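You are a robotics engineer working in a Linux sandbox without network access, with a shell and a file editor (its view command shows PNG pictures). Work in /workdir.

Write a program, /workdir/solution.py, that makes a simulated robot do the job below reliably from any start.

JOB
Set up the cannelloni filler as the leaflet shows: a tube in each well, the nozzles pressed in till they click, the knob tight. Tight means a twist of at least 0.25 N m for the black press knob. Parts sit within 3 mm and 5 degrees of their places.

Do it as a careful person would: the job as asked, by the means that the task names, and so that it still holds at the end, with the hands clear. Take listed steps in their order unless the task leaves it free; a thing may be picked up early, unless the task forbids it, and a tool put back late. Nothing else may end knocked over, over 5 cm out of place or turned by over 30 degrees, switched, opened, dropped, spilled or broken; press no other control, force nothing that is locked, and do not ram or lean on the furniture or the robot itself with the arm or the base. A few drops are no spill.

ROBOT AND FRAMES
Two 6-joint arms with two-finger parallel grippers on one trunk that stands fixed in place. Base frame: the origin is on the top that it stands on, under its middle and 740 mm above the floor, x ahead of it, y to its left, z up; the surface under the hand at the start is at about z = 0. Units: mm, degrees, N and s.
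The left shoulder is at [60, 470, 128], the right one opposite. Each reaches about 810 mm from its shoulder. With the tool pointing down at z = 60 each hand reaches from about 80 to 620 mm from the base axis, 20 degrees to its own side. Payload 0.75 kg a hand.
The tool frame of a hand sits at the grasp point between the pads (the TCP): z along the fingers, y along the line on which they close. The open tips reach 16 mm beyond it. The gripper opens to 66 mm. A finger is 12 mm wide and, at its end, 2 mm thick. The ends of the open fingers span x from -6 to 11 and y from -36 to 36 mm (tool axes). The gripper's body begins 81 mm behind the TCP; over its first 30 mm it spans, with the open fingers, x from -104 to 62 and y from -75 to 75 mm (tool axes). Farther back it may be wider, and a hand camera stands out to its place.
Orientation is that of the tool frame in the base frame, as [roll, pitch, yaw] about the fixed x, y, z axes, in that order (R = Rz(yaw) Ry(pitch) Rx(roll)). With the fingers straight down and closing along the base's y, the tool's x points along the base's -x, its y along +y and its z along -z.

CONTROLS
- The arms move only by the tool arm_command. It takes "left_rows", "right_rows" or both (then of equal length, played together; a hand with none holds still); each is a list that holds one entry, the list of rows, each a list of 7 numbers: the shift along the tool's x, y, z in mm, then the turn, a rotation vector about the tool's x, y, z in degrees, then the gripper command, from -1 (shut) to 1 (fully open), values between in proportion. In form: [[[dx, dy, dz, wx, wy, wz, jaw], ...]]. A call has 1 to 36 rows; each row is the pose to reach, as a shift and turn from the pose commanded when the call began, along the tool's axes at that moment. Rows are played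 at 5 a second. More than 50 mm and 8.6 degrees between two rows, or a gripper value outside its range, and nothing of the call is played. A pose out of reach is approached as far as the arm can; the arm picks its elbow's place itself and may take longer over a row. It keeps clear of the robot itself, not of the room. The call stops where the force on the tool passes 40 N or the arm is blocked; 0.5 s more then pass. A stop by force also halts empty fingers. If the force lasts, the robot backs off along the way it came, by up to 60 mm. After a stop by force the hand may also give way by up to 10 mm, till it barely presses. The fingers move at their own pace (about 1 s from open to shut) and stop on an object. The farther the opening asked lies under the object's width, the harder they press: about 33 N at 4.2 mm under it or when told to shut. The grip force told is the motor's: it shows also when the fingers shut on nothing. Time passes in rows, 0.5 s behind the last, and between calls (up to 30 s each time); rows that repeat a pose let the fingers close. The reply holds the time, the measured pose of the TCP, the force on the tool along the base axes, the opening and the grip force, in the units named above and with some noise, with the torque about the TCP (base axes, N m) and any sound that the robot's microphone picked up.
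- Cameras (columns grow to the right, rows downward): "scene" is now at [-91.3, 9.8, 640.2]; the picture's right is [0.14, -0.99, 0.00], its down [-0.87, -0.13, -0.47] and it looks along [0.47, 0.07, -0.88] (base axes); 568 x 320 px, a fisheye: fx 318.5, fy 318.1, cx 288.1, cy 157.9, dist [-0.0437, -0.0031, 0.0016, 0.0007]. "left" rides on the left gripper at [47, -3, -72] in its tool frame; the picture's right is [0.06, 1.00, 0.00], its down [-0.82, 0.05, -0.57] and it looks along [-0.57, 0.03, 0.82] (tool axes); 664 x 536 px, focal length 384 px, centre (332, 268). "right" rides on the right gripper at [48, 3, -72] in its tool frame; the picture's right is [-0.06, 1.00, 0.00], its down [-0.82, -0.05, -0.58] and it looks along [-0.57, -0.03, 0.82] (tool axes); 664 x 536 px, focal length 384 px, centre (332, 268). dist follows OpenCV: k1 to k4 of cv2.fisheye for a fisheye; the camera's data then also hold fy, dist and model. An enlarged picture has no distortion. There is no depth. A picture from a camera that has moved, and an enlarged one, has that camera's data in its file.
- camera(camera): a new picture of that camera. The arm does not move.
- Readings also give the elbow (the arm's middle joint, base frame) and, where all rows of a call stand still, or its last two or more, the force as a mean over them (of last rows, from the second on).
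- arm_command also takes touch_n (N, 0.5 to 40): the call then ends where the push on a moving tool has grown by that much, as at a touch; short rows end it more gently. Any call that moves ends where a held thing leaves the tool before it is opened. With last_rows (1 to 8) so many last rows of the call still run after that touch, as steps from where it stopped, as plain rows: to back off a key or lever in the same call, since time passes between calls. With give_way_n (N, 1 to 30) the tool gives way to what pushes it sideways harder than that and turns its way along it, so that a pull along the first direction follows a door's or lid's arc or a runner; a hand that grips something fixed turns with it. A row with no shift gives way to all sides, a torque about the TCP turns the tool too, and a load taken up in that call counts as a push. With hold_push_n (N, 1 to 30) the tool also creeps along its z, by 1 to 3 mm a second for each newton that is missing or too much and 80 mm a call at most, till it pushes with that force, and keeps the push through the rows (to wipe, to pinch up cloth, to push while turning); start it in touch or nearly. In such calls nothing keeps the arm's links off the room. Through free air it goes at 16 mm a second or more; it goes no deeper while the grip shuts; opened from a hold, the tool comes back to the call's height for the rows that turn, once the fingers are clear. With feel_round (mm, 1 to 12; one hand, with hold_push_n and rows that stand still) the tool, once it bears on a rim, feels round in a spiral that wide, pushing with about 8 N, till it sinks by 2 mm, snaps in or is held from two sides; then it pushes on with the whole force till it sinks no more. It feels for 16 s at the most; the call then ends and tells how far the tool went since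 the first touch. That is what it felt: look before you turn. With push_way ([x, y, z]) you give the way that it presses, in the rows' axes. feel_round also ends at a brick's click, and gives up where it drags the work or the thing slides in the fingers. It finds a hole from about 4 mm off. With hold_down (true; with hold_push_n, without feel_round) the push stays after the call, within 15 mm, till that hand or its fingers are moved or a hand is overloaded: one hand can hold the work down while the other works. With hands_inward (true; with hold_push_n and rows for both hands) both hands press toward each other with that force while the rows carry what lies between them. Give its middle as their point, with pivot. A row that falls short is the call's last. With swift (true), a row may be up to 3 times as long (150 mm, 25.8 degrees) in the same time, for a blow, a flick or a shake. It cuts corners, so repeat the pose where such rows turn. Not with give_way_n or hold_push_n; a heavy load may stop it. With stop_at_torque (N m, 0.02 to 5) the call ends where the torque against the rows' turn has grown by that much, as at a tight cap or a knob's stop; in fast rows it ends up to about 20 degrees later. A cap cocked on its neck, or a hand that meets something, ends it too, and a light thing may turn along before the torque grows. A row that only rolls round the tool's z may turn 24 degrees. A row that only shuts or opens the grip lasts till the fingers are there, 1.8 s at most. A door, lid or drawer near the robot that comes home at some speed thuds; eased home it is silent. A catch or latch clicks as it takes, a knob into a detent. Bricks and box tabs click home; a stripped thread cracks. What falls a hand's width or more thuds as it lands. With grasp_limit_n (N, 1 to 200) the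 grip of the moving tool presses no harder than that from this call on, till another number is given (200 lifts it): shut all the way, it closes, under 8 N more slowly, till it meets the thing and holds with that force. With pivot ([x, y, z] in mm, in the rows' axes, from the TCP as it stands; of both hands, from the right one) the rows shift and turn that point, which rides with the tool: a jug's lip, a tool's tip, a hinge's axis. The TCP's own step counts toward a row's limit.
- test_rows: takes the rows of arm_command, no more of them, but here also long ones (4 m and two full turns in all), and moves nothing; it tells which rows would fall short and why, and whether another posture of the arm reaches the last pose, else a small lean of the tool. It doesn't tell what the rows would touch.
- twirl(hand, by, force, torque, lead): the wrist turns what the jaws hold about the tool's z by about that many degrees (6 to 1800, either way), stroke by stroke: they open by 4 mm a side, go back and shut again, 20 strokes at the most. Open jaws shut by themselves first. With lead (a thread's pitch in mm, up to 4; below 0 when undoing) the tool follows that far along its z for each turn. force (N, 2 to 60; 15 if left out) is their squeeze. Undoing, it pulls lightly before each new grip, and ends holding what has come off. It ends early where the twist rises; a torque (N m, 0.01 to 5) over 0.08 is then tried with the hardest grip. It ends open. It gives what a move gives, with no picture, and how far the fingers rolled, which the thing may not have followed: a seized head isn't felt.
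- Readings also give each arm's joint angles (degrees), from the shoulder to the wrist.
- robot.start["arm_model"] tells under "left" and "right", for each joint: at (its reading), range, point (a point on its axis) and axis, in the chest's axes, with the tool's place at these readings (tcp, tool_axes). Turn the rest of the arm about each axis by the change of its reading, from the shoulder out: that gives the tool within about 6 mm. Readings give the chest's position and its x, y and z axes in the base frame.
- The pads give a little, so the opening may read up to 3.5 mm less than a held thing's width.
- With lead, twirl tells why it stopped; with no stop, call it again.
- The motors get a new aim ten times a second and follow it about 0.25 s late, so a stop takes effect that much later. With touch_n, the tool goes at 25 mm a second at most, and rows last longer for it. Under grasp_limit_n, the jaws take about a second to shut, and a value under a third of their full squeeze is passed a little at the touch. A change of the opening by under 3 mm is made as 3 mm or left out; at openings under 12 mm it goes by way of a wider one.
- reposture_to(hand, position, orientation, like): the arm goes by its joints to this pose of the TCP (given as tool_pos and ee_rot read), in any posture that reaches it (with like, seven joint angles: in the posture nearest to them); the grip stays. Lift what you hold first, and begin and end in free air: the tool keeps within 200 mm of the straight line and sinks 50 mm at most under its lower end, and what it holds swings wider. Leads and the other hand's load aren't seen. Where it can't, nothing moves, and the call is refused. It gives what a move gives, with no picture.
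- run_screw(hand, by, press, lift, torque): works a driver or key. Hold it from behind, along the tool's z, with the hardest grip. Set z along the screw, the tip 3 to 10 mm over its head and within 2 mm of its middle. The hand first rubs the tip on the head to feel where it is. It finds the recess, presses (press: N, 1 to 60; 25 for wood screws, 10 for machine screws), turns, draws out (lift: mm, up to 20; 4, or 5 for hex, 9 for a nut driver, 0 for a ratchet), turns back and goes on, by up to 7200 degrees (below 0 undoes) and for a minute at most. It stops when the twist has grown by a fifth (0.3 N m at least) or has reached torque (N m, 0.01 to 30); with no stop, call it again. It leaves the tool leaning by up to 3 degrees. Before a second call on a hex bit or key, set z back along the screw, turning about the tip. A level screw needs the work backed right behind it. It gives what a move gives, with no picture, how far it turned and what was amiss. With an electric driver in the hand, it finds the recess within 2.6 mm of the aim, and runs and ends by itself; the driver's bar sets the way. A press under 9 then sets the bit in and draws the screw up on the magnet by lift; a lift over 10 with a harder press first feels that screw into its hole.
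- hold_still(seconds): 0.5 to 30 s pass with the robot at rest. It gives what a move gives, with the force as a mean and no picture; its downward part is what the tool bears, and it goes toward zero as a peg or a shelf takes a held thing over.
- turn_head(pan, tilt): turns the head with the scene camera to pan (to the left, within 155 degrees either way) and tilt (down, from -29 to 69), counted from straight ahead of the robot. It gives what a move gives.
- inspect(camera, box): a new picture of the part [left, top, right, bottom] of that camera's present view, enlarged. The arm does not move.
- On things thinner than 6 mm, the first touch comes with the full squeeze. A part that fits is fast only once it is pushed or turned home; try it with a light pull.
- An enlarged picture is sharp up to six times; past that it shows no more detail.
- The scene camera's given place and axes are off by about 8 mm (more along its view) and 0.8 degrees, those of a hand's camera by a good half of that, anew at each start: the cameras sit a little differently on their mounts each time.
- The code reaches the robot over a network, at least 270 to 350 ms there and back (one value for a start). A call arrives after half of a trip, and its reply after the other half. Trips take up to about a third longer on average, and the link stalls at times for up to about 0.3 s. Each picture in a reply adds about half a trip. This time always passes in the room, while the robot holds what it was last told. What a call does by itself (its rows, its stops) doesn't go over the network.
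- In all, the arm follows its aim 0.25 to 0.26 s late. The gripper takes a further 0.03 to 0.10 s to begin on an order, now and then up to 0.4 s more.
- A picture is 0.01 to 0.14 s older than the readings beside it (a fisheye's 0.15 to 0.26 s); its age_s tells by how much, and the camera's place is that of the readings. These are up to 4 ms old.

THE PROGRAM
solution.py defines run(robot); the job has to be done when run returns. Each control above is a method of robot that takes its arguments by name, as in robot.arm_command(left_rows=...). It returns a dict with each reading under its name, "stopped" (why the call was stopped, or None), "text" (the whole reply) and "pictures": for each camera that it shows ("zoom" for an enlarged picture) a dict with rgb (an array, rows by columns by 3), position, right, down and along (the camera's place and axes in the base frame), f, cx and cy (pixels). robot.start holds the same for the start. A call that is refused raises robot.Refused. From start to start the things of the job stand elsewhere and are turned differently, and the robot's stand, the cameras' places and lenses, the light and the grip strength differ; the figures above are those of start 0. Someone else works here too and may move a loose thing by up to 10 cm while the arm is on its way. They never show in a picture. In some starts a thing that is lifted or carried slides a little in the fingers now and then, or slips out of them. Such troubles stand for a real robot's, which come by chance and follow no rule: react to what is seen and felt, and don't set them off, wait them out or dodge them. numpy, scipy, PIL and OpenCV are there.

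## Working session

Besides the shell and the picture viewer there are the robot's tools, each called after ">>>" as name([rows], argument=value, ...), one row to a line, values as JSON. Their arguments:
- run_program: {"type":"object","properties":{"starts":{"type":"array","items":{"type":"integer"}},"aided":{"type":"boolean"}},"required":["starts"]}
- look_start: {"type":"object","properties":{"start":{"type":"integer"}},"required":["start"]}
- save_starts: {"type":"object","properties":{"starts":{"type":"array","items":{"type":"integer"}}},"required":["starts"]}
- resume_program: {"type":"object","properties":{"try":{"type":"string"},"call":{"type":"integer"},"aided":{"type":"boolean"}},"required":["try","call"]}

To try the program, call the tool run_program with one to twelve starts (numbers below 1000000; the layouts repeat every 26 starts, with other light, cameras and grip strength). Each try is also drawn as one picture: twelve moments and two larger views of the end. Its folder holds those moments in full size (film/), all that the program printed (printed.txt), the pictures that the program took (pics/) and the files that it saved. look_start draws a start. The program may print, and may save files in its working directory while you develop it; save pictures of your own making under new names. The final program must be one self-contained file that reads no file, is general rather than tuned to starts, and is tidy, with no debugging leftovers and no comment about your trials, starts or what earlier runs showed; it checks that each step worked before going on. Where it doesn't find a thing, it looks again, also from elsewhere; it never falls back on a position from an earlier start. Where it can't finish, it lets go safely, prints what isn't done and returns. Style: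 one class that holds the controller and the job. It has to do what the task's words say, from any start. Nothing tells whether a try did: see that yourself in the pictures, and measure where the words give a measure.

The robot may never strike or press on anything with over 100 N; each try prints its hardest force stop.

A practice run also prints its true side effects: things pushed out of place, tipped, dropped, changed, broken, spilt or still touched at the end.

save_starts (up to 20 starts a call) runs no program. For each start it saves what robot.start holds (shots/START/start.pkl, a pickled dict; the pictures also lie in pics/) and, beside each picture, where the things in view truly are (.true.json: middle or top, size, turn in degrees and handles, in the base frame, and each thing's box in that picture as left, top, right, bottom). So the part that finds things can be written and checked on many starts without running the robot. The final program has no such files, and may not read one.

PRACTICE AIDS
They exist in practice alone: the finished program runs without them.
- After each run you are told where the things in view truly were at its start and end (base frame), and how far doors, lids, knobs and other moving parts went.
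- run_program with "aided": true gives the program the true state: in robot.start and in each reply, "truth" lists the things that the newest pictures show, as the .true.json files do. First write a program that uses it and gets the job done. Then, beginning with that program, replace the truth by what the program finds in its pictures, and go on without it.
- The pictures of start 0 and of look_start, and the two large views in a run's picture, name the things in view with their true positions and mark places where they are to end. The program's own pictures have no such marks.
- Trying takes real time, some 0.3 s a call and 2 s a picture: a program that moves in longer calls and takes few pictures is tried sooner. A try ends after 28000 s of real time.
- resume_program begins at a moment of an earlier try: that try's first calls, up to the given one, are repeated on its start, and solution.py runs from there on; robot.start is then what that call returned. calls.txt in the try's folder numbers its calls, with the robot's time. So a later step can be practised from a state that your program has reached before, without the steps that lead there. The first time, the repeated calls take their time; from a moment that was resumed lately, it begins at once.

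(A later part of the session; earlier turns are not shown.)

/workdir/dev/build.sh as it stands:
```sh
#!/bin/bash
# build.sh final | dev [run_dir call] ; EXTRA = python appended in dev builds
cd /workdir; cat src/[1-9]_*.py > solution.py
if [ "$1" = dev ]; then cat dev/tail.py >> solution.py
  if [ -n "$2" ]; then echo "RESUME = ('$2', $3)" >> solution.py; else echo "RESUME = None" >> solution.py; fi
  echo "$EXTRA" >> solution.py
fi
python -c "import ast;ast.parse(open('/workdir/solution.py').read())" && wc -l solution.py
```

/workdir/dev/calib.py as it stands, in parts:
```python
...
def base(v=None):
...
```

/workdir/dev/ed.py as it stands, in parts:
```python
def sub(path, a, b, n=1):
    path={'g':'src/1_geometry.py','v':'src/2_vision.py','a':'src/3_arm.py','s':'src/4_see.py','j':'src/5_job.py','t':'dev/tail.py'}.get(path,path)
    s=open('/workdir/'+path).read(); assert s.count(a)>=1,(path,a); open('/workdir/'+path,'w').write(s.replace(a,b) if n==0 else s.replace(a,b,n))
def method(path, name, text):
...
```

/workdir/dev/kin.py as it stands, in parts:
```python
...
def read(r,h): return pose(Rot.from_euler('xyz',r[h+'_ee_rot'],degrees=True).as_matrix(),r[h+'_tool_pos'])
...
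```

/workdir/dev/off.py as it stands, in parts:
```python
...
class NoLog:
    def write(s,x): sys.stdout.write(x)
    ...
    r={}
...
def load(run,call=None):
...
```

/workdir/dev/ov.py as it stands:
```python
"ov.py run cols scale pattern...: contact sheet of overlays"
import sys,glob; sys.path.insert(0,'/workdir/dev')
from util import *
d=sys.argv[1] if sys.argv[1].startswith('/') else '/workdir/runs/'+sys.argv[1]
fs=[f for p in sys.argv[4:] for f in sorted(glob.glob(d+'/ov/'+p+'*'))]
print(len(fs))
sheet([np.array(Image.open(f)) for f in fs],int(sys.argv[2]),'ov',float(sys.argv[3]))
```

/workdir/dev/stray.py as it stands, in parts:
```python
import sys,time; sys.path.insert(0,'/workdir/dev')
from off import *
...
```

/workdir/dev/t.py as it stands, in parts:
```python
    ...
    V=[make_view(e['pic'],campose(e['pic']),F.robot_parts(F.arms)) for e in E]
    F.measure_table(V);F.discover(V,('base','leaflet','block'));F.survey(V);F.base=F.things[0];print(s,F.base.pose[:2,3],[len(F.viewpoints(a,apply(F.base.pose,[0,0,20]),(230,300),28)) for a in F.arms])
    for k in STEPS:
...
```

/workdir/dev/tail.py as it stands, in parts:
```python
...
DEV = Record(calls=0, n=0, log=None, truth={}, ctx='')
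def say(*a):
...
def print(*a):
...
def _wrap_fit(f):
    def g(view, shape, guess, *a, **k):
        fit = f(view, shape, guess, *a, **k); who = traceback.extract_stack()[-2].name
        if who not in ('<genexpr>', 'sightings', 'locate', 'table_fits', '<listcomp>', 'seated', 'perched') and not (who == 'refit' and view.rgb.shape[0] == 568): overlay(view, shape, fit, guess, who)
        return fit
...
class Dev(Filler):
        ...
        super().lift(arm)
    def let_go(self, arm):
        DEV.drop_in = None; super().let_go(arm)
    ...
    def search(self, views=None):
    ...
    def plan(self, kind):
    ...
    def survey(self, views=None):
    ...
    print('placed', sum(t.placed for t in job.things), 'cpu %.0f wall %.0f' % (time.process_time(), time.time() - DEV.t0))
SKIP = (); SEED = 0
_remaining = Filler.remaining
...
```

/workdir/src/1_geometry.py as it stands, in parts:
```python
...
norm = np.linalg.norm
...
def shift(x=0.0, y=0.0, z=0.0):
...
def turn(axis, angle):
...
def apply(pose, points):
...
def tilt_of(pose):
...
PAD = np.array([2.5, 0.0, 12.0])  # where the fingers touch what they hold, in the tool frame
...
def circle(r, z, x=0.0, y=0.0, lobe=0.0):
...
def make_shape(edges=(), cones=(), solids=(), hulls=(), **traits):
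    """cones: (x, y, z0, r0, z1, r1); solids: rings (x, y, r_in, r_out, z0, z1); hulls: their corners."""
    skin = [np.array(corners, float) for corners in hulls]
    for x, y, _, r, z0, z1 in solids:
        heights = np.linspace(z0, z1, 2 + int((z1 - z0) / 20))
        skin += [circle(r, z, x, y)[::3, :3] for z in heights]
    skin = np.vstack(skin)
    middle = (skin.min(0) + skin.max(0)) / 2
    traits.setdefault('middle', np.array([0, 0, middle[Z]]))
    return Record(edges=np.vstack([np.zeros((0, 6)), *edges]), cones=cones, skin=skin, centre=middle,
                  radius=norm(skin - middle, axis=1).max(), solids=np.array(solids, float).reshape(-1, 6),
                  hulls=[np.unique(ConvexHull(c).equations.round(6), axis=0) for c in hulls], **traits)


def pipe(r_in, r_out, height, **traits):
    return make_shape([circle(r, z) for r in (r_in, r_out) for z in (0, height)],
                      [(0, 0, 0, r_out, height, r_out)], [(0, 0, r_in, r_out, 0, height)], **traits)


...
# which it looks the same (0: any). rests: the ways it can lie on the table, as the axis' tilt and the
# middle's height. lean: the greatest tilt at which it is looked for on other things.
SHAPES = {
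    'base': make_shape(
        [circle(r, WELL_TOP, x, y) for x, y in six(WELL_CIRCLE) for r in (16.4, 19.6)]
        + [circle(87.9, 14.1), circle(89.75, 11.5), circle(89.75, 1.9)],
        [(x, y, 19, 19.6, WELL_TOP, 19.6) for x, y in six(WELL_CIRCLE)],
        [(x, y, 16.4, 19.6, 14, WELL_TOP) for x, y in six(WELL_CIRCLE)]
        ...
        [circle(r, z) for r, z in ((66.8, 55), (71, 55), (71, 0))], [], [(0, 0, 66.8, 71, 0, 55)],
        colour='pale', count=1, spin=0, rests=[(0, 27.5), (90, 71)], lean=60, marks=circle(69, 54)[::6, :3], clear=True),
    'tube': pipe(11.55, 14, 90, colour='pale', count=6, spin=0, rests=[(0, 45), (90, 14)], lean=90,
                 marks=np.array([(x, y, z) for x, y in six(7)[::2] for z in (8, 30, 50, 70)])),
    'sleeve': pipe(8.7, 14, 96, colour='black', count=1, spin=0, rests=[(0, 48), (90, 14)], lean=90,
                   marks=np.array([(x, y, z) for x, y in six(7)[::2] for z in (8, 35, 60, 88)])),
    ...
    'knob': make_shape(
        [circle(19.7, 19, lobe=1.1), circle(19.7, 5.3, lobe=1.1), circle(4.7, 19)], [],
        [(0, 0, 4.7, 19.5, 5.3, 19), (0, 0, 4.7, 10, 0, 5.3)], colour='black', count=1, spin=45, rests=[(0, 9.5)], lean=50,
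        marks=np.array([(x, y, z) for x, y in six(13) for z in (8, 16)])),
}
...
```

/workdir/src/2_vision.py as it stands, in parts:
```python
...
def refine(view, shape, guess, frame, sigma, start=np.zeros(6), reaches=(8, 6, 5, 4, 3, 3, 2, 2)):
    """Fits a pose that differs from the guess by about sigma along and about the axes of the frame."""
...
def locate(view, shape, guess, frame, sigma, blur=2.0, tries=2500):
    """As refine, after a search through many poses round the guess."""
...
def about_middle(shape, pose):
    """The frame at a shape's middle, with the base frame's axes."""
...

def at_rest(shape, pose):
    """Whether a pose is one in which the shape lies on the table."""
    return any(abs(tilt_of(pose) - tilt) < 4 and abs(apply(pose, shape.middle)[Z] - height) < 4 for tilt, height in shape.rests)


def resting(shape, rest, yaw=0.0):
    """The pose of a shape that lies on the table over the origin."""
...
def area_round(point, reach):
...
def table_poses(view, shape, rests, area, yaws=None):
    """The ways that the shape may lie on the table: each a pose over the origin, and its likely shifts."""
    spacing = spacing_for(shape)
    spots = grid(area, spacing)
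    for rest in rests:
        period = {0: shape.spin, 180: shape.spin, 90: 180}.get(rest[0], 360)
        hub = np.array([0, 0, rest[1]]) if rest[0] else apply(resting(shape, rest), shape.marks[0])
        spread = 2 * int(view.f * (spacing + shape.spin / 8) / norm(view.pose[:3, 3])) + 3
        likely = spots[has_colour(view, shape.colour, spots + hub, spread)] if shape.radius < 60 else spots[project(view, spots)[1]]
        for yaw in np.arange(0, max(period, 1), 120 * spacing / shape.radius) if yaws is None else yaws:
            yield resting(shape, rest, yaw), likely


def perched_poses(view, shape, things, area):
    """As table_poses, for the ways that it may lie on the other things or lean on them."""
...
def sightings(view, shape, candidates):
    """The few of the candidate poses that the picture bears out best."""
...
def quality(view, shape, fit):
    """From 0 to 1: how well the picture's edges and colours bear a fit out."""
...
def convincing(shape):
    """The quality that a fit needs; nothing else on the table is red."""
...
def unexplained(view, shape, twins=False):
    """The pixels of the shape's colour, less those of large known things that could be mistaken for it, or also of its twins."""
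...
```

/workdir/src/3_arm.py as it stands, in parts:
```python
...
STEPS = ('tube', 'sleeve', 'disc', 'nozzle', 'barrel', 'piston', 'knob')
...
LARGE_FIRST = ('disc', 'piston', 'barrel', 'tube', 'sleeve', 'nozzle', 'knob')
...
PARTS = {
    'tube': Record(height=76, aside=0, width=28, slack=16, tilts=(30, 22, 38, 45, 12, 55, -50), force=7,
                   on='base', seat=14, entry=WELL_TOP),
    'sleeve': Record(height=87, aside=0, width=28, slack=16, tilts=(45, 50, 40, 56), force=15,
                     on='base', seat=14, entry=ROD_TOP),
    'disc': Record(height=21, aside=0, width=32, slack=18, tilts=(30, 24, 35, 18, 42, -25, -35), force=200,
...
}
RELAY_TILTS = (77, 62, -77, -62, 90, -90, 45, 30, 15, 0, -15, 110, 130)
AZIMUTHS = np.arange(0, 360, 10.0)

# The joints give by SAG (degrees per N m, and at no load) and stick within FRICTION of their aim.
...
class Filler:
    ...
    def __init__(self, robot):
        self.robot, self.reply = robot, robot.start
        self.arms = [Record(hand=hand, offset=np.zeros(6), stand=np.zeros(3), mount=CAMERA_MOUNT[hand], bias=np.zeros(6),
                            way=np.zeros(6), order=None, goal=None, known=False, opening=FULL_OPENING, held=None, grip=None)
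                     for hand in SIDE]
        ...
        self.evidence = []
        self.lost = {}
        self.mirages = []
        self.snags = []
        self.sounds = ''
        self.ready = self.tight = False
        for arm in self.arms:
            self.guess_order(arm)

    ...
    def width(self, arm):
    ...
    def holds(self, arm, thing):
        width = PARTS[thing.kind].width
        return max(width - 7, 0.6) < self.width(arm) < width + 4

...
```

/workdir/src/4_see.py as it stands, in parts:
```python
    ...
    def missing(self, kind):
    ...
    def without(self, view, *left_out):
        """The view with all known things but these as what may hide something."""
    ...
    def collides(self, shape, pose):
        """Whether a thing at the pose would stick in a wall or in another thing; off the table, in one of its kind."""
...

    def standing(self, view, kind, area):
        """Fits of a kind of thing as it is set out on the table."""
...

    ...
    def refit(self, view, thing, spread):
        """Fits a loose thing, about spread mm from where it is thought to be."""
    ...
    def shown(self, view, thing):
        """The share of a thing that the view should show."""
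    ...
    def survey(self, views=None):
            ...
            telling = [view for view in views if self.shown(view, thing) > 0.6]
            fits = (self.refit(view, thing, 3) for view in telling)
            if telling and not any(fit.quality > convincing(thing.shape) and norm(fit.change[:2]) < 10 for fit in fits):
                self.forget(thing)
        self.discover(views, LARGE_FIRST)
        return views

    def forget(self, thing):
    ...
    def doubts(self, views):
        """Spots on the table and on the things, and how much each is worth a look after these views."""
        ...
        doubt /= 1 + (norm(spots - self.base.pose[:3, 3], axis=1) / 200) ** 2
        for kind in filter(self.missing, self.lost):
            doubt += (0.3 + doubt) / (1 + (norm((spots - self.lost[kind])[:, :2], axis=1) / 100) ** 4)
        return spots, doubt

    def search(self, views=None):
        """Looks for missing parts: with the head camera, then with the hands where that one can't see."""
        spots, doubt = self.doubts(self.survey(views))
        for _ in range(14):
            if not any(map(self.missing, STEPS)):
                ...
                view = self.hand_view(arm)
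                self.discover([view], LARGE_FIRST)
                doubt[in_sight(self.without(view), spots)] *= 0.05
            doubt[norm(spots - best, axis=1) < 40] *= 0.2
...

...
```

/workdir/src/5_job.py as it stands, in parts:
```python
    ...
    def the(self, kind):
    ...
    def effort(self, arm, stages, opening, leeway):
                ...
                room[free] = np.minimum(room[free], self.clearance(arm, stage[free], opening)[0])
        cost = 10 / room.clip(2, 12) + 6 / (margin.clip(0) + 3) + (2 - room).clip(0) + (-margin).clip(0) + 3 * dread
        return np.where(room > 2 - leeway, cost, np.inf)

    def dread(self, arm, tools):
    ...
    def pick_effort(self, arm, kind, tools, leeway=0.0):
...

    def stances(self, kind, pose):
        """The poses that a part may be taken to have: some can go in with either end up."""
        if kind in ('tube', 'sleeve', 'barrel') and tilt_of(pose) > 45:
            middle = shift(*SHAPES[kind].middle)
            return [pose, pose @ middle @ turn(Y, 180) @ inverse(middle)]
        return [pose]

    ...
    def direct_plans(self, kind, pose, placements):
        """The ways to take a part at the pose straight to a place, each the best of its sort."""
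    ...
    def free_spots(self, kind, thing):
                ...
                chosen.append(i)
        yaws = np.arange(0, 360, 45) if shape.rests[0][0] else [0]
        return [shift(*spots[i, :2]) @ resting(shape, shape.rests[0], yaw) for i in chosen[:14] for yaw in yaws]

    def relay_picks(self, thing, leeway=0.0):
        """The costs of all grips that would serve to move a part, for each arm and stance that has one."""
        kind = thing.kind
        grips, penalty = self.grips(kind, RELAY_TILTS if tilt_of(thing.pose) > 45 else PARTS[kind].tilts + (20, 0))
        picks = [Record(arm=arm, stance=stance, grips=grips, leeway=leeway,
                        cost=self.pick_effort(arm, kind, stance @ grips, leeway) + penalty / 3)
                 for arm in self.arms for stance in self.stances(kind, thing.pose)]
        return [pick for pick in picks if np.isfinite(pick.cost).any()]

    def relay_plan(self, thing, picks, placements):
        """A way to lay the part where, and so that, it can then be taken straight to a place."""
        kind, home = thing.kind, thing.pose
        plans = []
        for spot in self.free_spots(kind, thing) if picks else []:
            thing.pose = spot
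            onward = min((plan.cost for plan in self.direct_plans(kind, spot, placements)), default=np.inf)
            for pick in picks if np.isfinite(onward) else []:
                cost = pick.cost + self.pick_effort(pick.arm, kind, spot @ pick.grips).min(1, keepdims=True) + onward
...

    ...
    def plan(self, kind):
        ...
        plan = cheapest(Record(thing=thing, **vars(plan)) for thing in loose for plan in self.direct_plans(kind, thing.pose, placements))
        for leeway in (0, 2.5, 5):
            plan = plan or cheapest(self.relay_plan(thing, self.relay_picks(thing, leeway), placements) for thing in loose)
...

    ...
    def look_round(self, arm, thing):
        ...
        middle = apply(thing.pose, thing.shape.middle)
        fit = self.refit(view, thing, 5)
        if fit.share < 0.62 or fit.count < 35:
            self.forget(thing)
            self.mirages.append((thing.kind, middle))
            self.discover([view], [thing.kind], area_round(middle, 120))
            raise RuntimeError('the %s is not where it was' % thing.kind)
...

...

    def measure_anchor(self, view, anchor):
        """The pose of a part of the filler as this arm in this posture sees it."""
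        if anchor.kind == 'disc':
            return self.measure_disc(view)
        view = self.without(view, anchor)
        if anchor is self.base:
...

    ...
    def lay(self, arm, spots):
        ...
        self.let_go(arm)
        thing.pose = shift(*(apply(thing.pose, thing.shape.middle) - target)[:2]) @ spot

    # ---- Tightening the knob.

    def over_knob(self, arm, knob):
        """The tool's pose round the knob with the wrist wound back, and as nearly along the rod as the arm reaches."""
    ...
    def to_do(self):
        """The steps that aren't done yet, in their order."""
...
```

View /workdir/v/ov.png

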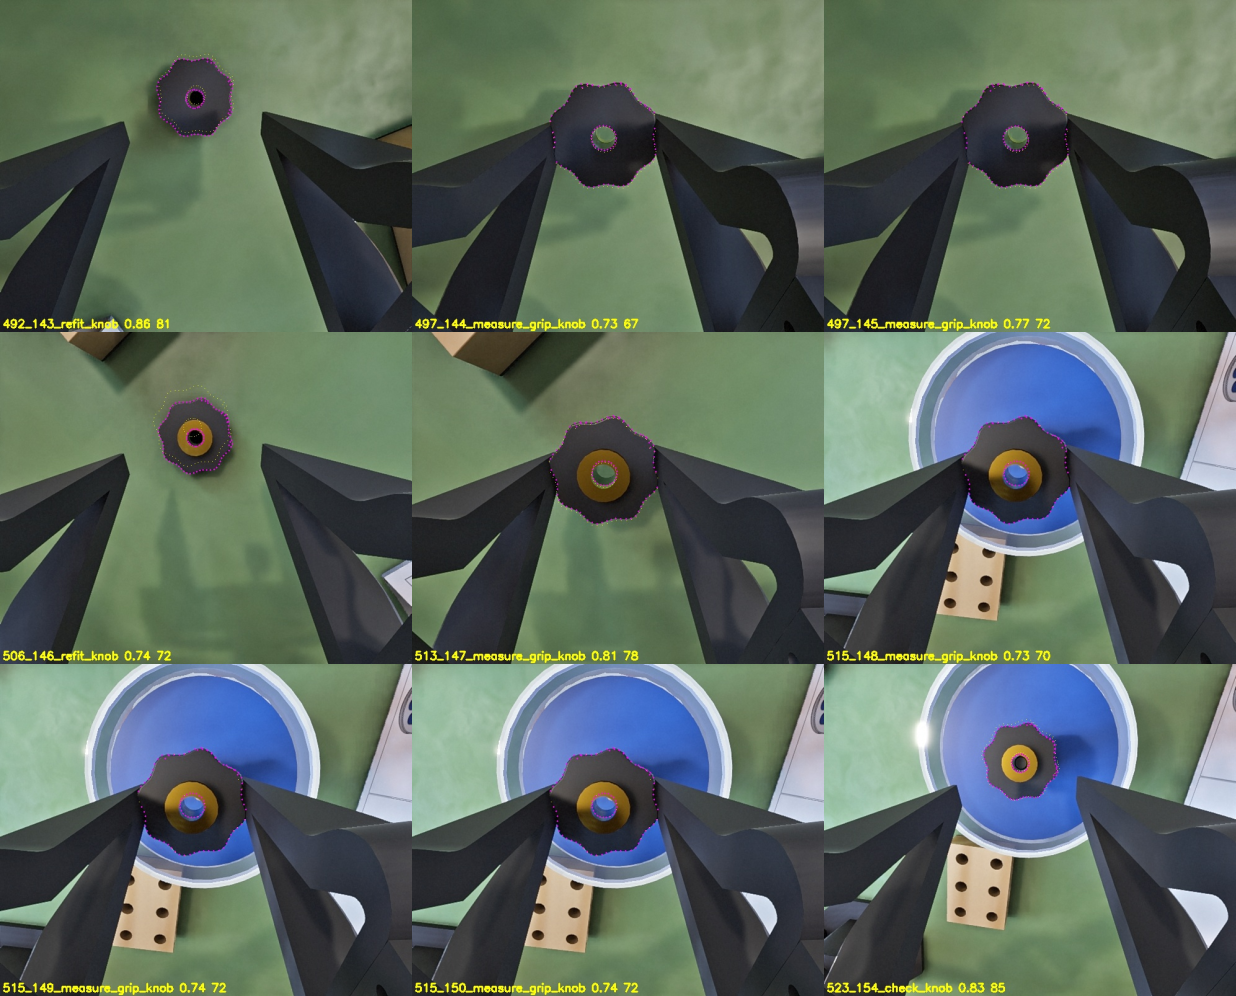

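```bash
cd /workdir && awk '$1>=503 && $1<=508' runs/024_start29/log.txt | sed -E 's/ +/ /g; s/\[ /[/g' | cut -c1-190; echo; awk '$1>=338 && $1<=349' runs/023_start4/log.txt | sed -E 's/ +/ /g; s/\[ /[/g' | cut -c1-190; mkdir -p /tmp/x/ov; rm -f /tmp/x/ov/*; cp runs/024_start29/ov/50[3-7]*nozzle* runs/023_start4/ov/34[01]*nozzle* runs/023_start4/ov/35[6-9]*nozzle* /tmp/x/ov/; python dev/ov.py /tmp/x 3 0.6 '*'
```

```text
503 fit check nozzle share 0.98 n 48 [2.6 -0.2 -0.6 0.1 -0. 0. ]
503 fit measure_disc disc share 0.93 n 265 [0.9 1.6 -0.3 -0.3 -0.2 1. ]
503 ADVANCE nozzle cpu 343 wall 1816
503 PLAN nozzle 0.7s ('left', array([492.4, 24.6, 8.1]), 'tilt 77', 'cost 15.7', 'RELAY', array([125.2, -14.8, 5.5]))
504 park/cross r 15 pad [375.5 -417.7 286.7] err [-0.4 0.2 -2.4] dq [0.02 -0.03 0.5 0.03 -0.27 -0.17] F [-4.7 -1.5 -4.9] w 33.3 0.0
505 travel/cross l 16 pad [460.9 3.7 61.8] err [1.4 -0.7 0.9] dq [-0.04 0.62 -1.36 -0.06 0.64 -0.18] F [-9.7 10.9 -2.1] w 37.4 0.1
506 fit refit nozzle share 0.96 n 95 [0.3 -1.2 -0.6 -0.1 0.1 2.4]
507 pick/glide l 4 pad [460.3 2.7 38.9] err [-2.2 2.3 -2.7] dq [-0.01 -0.67 1.76 0.08 -0.56 0.25] F [-5.5 6.2 0.8] w 37.4 0.1
508 pick/glide l 6 pad [469. -5.6 22.1] err [3.3 -3. 6.1] dq [-0.07 -0.02 -0.99 0.07 -0.21 -0.39] F [-2. 2.5 2. ] w 37.4 0.2
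508 SETBACK Setback: something is in the way of the fingers.
508 RECOVER Setback: something is in the way of the fingers.

338 fit check nozzle share 1.00 n 56 [0.1 0.1 -2.3 -0. -0.1 -0. ]
338 fit measure_disc disc share 0.97 n 231 [0. 0.4 -1.1 0. 0. -0.1]
338 ADVANCE nozzle cpu 73 wall 998
338 PLAN nozzle 0.4s ('left', array([435.9, 61.3, 4.4]), 'tilt 77', 'cost 15.3', 'RELAY', array([125.2, 45.2, 5.5]))
339 travel/cross l 24 pad [469.9 49.5 58. ] err [-2.7 -0.6 0.5] dq [0.18 -0.7 1.26 0.13 -0.51 -0.2 ] F [-10. 8.4 -1.8] w 38.4 0.1
340 fit refit nozzle share 0.89 n 92 [3.1 -2.9 3.4 0.1 0.1 -2.7]
341 pick/glide l 5 pad [476.8 45.6 41. ] err [1.8 0.6 -0.7] dq [-0.1 0.92 -1.69 -0.16 0.9 0.29] F [-10.9 10.1 -0.9] w 38.4 0.1
342 pick/glide l 6 pad [473.2 39.7 18.9] err [1.5 -0.1 2.5] dq [-0.17 -0.52 0.6 0.26 -0.62 -0.27] F [2.8 -1.4 2.8] w 38.4 0.0
343 settle/nudge l 3 pad [470. 40.6 11.8] err [-1.6 0.8 -4.6] dq [0.04 0.1 0.69 0.03 -0.32 -0.13] F [-10.8 10.2 -1.3] w 38.4 0.1
344 settle/nudge l 4 pad [473.1 37.7 23.1] err [1.4 -2.2 6.7] dq [0.09 0.41 -2.07 -0.08 1.19 0.37] F [-0.9 -0.6 -2. ] w 38.4 0.0
345 settle/nudge l 4 pad [469.8 40.9 10.7] err [-1.8 1. -5.8] dq [-0.02 -0.35 1.83 0.21 -1.13 -0.32] F [4.6 -4.8 3.2] w 38.4 0.0
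346 settle/nudge l 4 pad [472.6 39.3 19. ] err [0.9 -0.5 2.6] dq [0.03 -0.01 -0.49 -0.16 0.23 0.04] F [8.8 -8.4 -1.3] w 38.4 0.0
347 settle/nudge l 3 pad [470.9 41.1 13.8] err [-0.8 1.2 -2.7] dq [-0.04 -0.07 0.63 0. -0.23 0.14] F [-8.6 8.6 0. ] w 38.4 0.0
348 settle/nudge l 3 pad [474.1 37.9 21.8] err [2.5 -1.9 5.4] dq [-0.02 0.08 -1.15 0.01 0.29 -0.04] F [14.4 -11.9 -1.5] w 38.4 0.1
349 pick/set_jaws l 3 pad [474.2 36.6 32.9] err [2.6 -3.2 16.4] dq [0.04 -1.19 -0.74 0.07 0.21 0.01] F [-9.1 8.5 -0.9] w 0.0 23.6
349 SETBACK Setback: the fingers missed the nozzle.
349 RECOVER Setback: the fingers missed the nozzle.
5
```

View /workdir/v/ov.png

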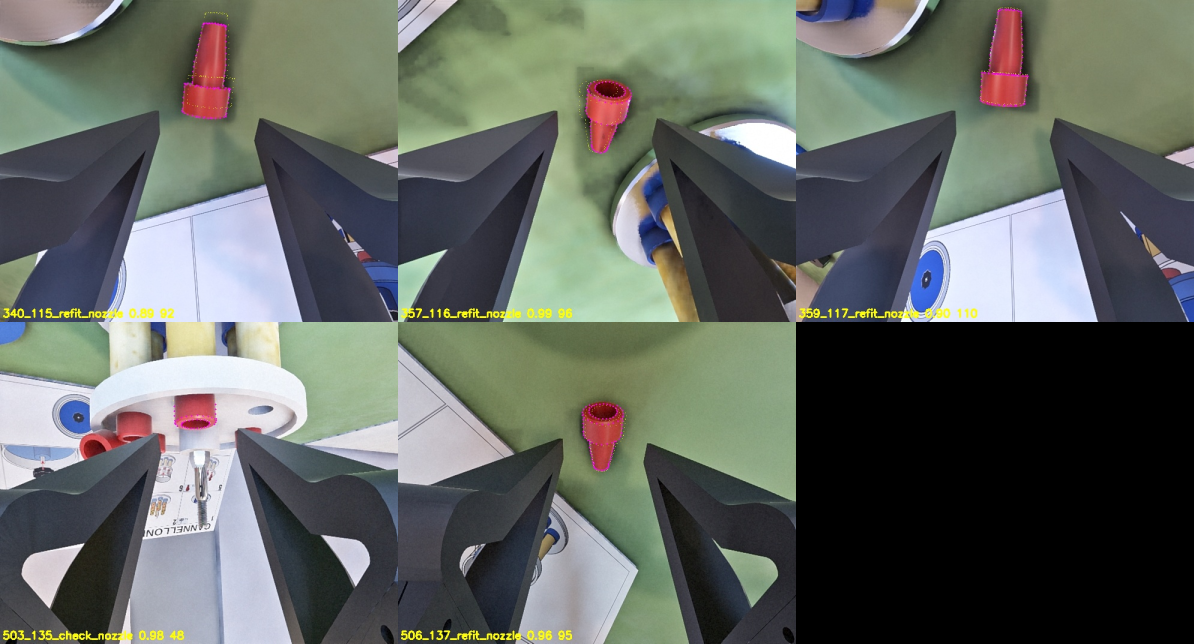

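```bash
cd /workdir && cat > /tmp/e.py <<'E'
import sys; sys.path.insert(0,'/workdir/dev')
from ed import *
# shapes
sub('g',"""        [circle(19.7, 19, lobe=1.1), circle(19.7, 5.3, lobe=1.1), circle(4.7, 19)], [],
        [(0, 0, 4.7, 19.5, 5.3, 19), (0, 0, 4.7, 10, 0, 5.3)], colour='black', count=1, spin=45, rests=[(0, 9.5)], lean=50,
""","""        [circle(19.7, 19, lobe=-1.1), circle(19.7, 5.3, lobe=-1.1), circle(4.7, 19), circle(10, 0), circle(4.7, 0)], [],
        [(0, 0, 4.7, 19.5, 5.3, 19), (0, 0, 4.7, 10, 0, 5.3)],
        colour='black', count=1, spin=45, rests=[(0, 9.5), (180, 9.5), (90, 19.2)], lean=180,
""")
sub('g',"""                      [(0, 0, 0, r_out, height, r_out)], [(0, 0, r_in, r_out, 0, height)], **traits)""","""                      [(0, 0, 0, r_out, height, r_out)], [(0, 0, r_in, r_out, 0, height)], reversible=True, lean=90, **traits)""")
sub('g',"rests=[(0, 45), (90, 14)], lean=90,","rests=[(0, 45), (90, 14)],")
sub('g',"rests=[(0, 48), (90, 14)], lean=90,","rests=[(0, 48), (90, 14)],")
sub('g',"lean=60, marks=circle(69, 54)[::6, :3], clear=True),","lean=60, clear=True, reversible=True,\n        marks=circle(69, 54)[::6, :3]),")
sub('g',"    traits.setdefault('middle', np.array([0, 0, middle[Z]]))\n","    traits = {'middle': np.array([0, 0, middle[Z]]), 'colour': None, 'clear': False, 'reversible': False, **traits}\n")
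sub('g',"lean: the greatest tilt at which it is looked for on other things.\n","lean: the greatest tilt at which it is looked for on other things. marks: points that\n# show its colour. reversible: it is the same with either end up.\n")
import re
s=open('src/2_vision.py').read()
s=re.sub(r"getattr\((\w+), '(clear|colour)', (False|None)\)",r"\1.\2",s); open('src/2_vision.py','w').write(s)
sub('v',"period = {0: shape.spin, 180: shape.spin, 90: 180}.get(rest[0], 360)","period = shape.spin if rest[0] in (0, 180) else 180 if shape.reversible else 360")
sub('v',"hub = np.array([0, 0, rest[1]]) if rest[0] else apply(resting(shape, rest), shape.marks[0])","hub = apply(resting(shape, rest), shape.marks[0]) if rest[0] in (0, 180) else np.array([0, 0, rest[1]])")
# finders
for m in ('standing','fallen'): method('s',m,'')
method('s','table_fits','''
    def on_table(self, view, kind, area):
        """Fits of a kind of thing as it is set out; a lost part may lie in any way, and has to show more plainly."""
        shape, lost = SHAPES[kind], kind in self.lost
        view.colours = {shape.colour: unexplained(view, shape)}
        if kind == 'leaflet':
            fits = [locate(view, shape, pose, about_middle(shape, pose), [7, 7, 3, 0.3, 0.3, 1.5], tries=1200)
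                    for pose in sightings(view, shape, table_poses(view, shape, shape.rests, area, np.arange(-9, 10, 3)))]
        else:
            fits = [refine(view, shape, pose, about_middle(shape, pose), [4, 4, 0.5, 0.2, 0.2, 10], reaches=(5, 4, 3, 3, 2, 2))
                    for pose in sightings(view, shape, table_poses(view, shape, shape.rests[:None if lost else 1], area))]
        for fit in fits:
            fit.quality = quality(view, shape, fit)
            fit.sure = fit.quality > 0.55 or not lost
        return fits
''')
method('s','seated','''
    def seated(self, view, kind):
        """Fits of a lost part that has dropped into one of its places. As these are few, less quality will do."""
        anchor, slots = self.slots(kind)
        fits = [locate(view, SHAPES[kind], seat, seat, [1.5, 1.5, 3, 1.5, 1.5, 8], blur=1.5, tries=1200) for seat in anchor.pose @ slots]
        for fit in fits:
            fit.quality, fit.sure = quality(view, SHAPES[kind], fit) + 0.15, True
        return [fit for fit in fits if fit.share > 0.66]
''')
method('s','perched','''
    def perched(self, view, kind):
        """Fits of a lost part that lies on other things, near where it was lost."""
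        shape = SHAPES[kind]
        view.colours = {shape.colour: unexplained(view, shape, twins=True)}
        poses = sightings(view, shape, perched_poses(view, shape, self.supports(), area_round(self.lost[kind], 180)))
        fits = [locate(view, shape, pose, about_middle(shape, pose), [3, 3, 4, 4, 4, 10], blur=1.5, tries=1200) for pose in poses]
        for fit in fits:
            fit.quality, fit.sure = quality(view, shape, fit) - 0.05, False
        return [fit for fit in fits if fit.share > 0.66]

    def supports(self):
        return [(thing.shape, thing.pose) for thing in self.things if thing.kind != 'leaflet']
''')
method('s','discover','''
    def discover(self, views, kinds, area=None, witnesses=()):
        """Adds the missing things of these kinds that the views show. Doubtful ones have to show in a witness, too."""
        for kind in filter(self.missing, kinds):
            shape, fits = SHAPES[kind], []
            for view in views:
                fits += self.on_table(self.without(view), kind, self.table if area is None else area)
                if kind in self.lost and kind == self.to_do()[0]:
                    fits += self.seated(self.without(view), kind)
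                if kind in self.lost and witnesses:
                    fits += self.perched(self.without(view), kind)
            for fit in sorted(fits, key=lambda fit: -fit.quality):
                thing, middle = Record(kind=kind, shape=shape, pose=fit.pose, placed=False), apply(fit.pose, shape.middle)
                mirage = len(views) > 1 and any(kind == what and norm(middle - where) < 20 for what, where in self.mirages)
                if fit.quality < convincing(shape) or not self.missing(kind) or mirage or self.collides(shape, fit.pose):
                    continue
                if fit.sure or self.borne_out([view for view in witnesses if self.shown(view, thing) > 0.4], thing):
                    self.things.append(thing)
                else:
                    self.hunches.append(middle)

    def borne_out(self, views, thing):
        fits = (self.refit(view, thing, 3) for view in views)
        return any(fit.quality > convincing(thing.shape) and norm(fit.change[:2]) < 10 for fit in fits)
''')
method('s','add','')
sub('s',"""            fits = (self.refit(view, thing, 3) for view in telling)
            if telling and not any(fit.quality > convincing(thing.shape) and norm(fit.change[:2]) < 10 for fit in fits):
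                self.forget(thing)
""","""            if telling and not self.borne_out(telling, thing):
                self.forget(thing)
        self.hunches = []
""")
sub('a',"        self.lost = {}\n        self.mirages = []\n        self.snags = []\n","""        self.lost = {}  # by kind, where a part was last known to be
        self.hunches = []  # where a missing part may have shown
        self.mirages = []  # where a part seemed to be and wasn't
        self.snags = []  # poses in which an arm had a setback
""")
sub('s',"""        for kind in filter(self.missing, self.lost):
            doubt += (0.3 + doubt) / (1 + (norm((spots - self.lost[kind])[:, :2], axis=1) / 100) ** 4)
""","""        for place in [self.lost[kind] for kind in filter(self.missing, self.lost)] + self.hunches[:3]:
            doubt += 0.5 / (1 + (norm((spots - place)[:, :2], axis=1) / 100) ** 4)
""")
sub('s',"""        spots, doubt = self.doubts(self.survey(views))
""","""        views = self.survey(views)
        spots, doubt = self.doubts(views)
""")
sub('s',"""                self.discover([view], LARGE_FIRST)
""","""                self.discover([view], LARGE_FIRST, witnesses=views)
                views = views + [view]
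""")
sub('s',"""        self.mirages = []

    def prospect""","""        self.mirages = []
        for kind in filter(self.missing, STEPS):
            self.lost[kind] = self.base.pose[:3, 3]

    def prospect""")
# planning
sub('a',"RELAY_TILTS = (77, 62, -77, -62, 90, -90, 45, 30, 15, 0, -15, 110, 130)\n","RELAY_TILTS = (77, 62, -77, -62, 90, -90, 45, 30, 15, 0, -15, 110, 130)\nALL_TILTS = tuple(range(-153, 160, 9))\n")
method('j','grips','''
    def grips(self, kind, tilts, height=None):
        """Poses of the tool in the part's frame, by lean and by azimuth, and a cost for each lean."""
        part = PARTS[kind]
        sides = (1, -1) if part.aside else (1,)
        leans = [shift(0, side * part.aside, height or part.height) @ turn(Y, 180 + tilt) @ shift(*-PAD)
                 for tilt in tilts for side in sides]
        return turn(Z, AZIMUTHS) @ np.array(leans)[:, None], np.repeat(0.3 * np.arange(len(tilts)), len(sides))[:, None]
''')
method('j','stances','''
    def stances(self, kind, pose):
        """The poses that a part may be taken to have: some can go in with either end up."""
        return [pose, overturned(SHAPES[kind], pose)] if SHAPES[kind].reversible and tilt_of(pose) > 45 else [pose]
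''')
sub('v',"def at_rest(shape, pose):",'''def overturned(shape, pose):
    return pose @ shift(*shape.middle) @ turn(Y, 180) @ shift(*-shape.middle)


def at_rest(shape, pose):''')
sub('j','''        yaws = np.arange(0, 360, 45) if shape.rests[0][0] else [0]
        return [shift(*spots[i, :2]) @ resting(shape, shape.rests[0], yaw) for i in chosen[:14] for yaw in yaws]
''','''        rest = shape.rests[0]
        if tilt_of(thing.pose) > 125:  # upside down, it first has to come onto its side
            rest = (100, -apply(resting(shape, (100, 0)), shape.skin)[:, Z].min())
        return [shift(*spots[i, :2]) @ resting(shape, rest, yaw) for i in chosen[:14] for yaw in range(0, 360, 45 if rest[0] else 360)]
''')
method('j','relay_picks','''
    def relay_picks(self, thing, leeway=0.0):
        """The best grips for moving a part, for each arm and stance that has one. With leeway, any grip is tried."""
        kind = thing.kind
        grips, penalty = self.grips(kind, RELAY_TILTS if tilt_of(thing.pose) > 45 else PARTS[kind].tilts + (20, 0))
        if leeway:
            top = thing.shape.skin[:, Z].max()
            grips, penalty = np.vstack([self.grips(kind, ALL_TILTS, height)[0] for height in (None, top - 11, top / 2 + 1)]), 0
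        picks = []
        for arm in self.arms:
            for stance in self.stances(kind, thing.pose):
                cost = self.pick_effort(arm, kind, stance @ grips, leeway) + penalty / 3
                rows = np.isfinite(cost).any(1)
                picks += [Record(arm=arm, stance=stance, grips=grips[rows], cost=cost[rows], leeway=leeway)] * bool(rows.any())
        return picks
''')
sub('j',"""            onward = min((plan.cost for plan in self.direct_plans(kind, spot, placements)), default=np.inf)
""","""            onward = 0.0
            if at_rest(thing.shape, spot):
                onward = min((plan.cost for plan in self.direct_plans(kind, spot, placements)), default=np.inf)
""")
sub('j',"for leeway in (0, 2.5, 5):","for leeway in (0, 0.5, 2.5, 5):")
sub('j',"""        fit = self.refit(view, thing, 5)
        if fit.share < 0.62 or fit.count < 35:""","""        fit = self.refit(view, thing, 5)
        if thing.kind == 'knob':  # from afar it looks the same with either side up
            thing.pose = overturned(thing.shape, thing.pose)
            fit = max(fit, self.refit(view, thing, 5), key=lambda fit: fit.merit)
        if fit.share < 0.62 or fit.count < 35:""")
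sub('j',"""        thing.pose = shift(*(apply(thing.pose, thing.shape.middle) - target)[:2]) @ spot
""","""        thing.pose = shift(*(apply(thing.pose, thing.shape.middle) - target)[:2]) @ spot
        if not at_rest(thing.shape, spot):
            self.forget(thing)
            self.search()
""")
sub('j',"+ (-margin).clip(0) + 3 * dread\n","+ (-margin).clip(0) + 3 * dread\n        cost += 0.25 * (28 - q[0, ..., 2]).clip(0)  # nearly stretched, the arm overshoots\n")
sub('a',"return max(width - 7, 0.6) < self.width(arm) < width + 4","return min(0.5 * width, width - 3.6) < self.width(arm) < width + 4")
# dev
method('t','add','''
    def discover(self, views, kinds, *a, **k):
        n = len(self.things); t = time.process_time(); super().discover(views, kinds, *a, **k)
        for th in self.things[n:] if self.ready else []: say('FOUND', th.kind, apply(th.pose, th.shape.middle), 'tilt %.0f' % tilt_of(th.pose), traceback.extract_stack()[-2].name, '%.0fs' % (time.process_time() - t))
''')
sub('t',"SKIP = (); SEED = 0","""def _finder(name):
    f = getattr(Filler, name)
    def g(self, view, kind, *a):
        fits = f(self, view, kind, *a); good = [x for x in fits if x.quality > 0.3 and not self.collides(SHAPES[kind], x.pose)]
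        if good and kind in self.lost: say('  CAND', name, kind, *['%s t%.0f sh%.2f n%d q%.2f;' % (apply(x.pose, SHAPES[kind].middle).round().astype(int), tilt_of(x.pose), x.share, x.count, x.quality) for x in good])
        return fits
    setattr(Dev, name, g)
for _n in ('on_table', 'seated', 'perched'): _finder(_n)
SKIP = (); SEED = 0; HOVER = ()""")
sub('t',"    def let_go(self, arm):","""    def measure_anchor(self, view, anchor):
        k = next((a.held.kind for a in self.arms if a.held), None)
        if k in HOVER and not DEV.drops['hover', k]: DEV.drops['hover', k] = 1; DEV.drop_kind = k; DEV.drop_in = 0
        return super().measure_anchor(view, anchor)
    def let_go(self, arm):""")
E
python /tmp/e.py && bash dev/build.sh dev && cat > /tmp/a.py <<'E'
import sys; sys.path.insert(0,'/workdir/dev')
from stray import *
def show(job,kind):
    t=time.time(); p=job.plan(kind)
    print('%.1fs'%(time.time()-t), p and (p.arm.hand, apply(p.thing.pose,p.thing.shape.middle), 'tilt %.0f'%(180-tilt_of(p.grip)),'h %.1f'%apply(p.grip,PAD)[2],'cost %.1f'%p.cost,p.leeway,'slot' if p.slot is not None else (p.spot[:3,3],tilt_of(p.spot))))
    return p
for run in ('024_start30','024_start31','024_start36'):
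    job=load(run); job.snags=[]; print(run); show(job,'nozzle')
job=load('024_start37',504); k=job.the('knob'); k.pose=overturned(k.shape,k.pose); p=show(job,'knob')
k.pose=shift(*p.spot[:2,3])@resting(k.shape,(90,19.2),30); show(job,'knob')
E
cd /tmp; python /tmp/a.py
```

```text
1930 solution.py
024_start30
0.9s ('left', array([155.23,  88.98,  21.38]), 'tilt 126', 'h 22.2', 'cost 3.3', 0.5, (array([140.  ,   8.83,  19.1 ]), np.float64(100.0)))
024_start31
0.2s None
024_start36
0.3s None
0.3s ('right', array([ 371.66, -338.76,    9.47]), 'tilt 126', 'h 8.0', 'cost 4.3', 0.5, (array([146.62,   6.62,  22.44]), np.float64(100.0)))
1.0s ('left', array([146.62,   6.62,  19.2 ]), 'tilt 30', 'h 12.0', 'cost 12.0', 0, (array([140.,  60.,   0.]), np.float64(0.0)))
```

```bash
cd /workdir && ls && ls runs 2>/dev/null | tail -20; wc -l src/*.py; cat dev/build.sh
```

```text
dev
pics
runs
shots
solution.py
src
start0
v
020_start0
021_start0
022_start0
022_start3
022_start5
022_start7
023_start1
023_start12
023_start2
023_start4
023_start6
023_start7
023_start8
023_start9
024_start26
024_start29
024_start30
024_start31
024_start36
024_start37
  310 src/1_geometry.py
  267 src/2_vision.py
  317 src/3_arm.py
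  298 src/4_see.py
  604 src/5_job.py
 1796 total
#!/bin/bash
# build.sh final | dev [run_dir call] ; EXTRA = python appended in dev builds
cd /workdir; cat src/[1-9]_*.py > solution.py
if [ "$1" = dev ]; then cat dev/tail.py >> solution.py
  if [ -n "$2" ]; then echo "RESUME = ('$2', $3)" >> solution.py; else echo "RESUME = None" >> solution.py; fi
  echo "$EXTRA" >> solution.py
fi
python -c "import ast;ast.parse(open('/workdir/solution.py').read())" && wc -l solution.py
```

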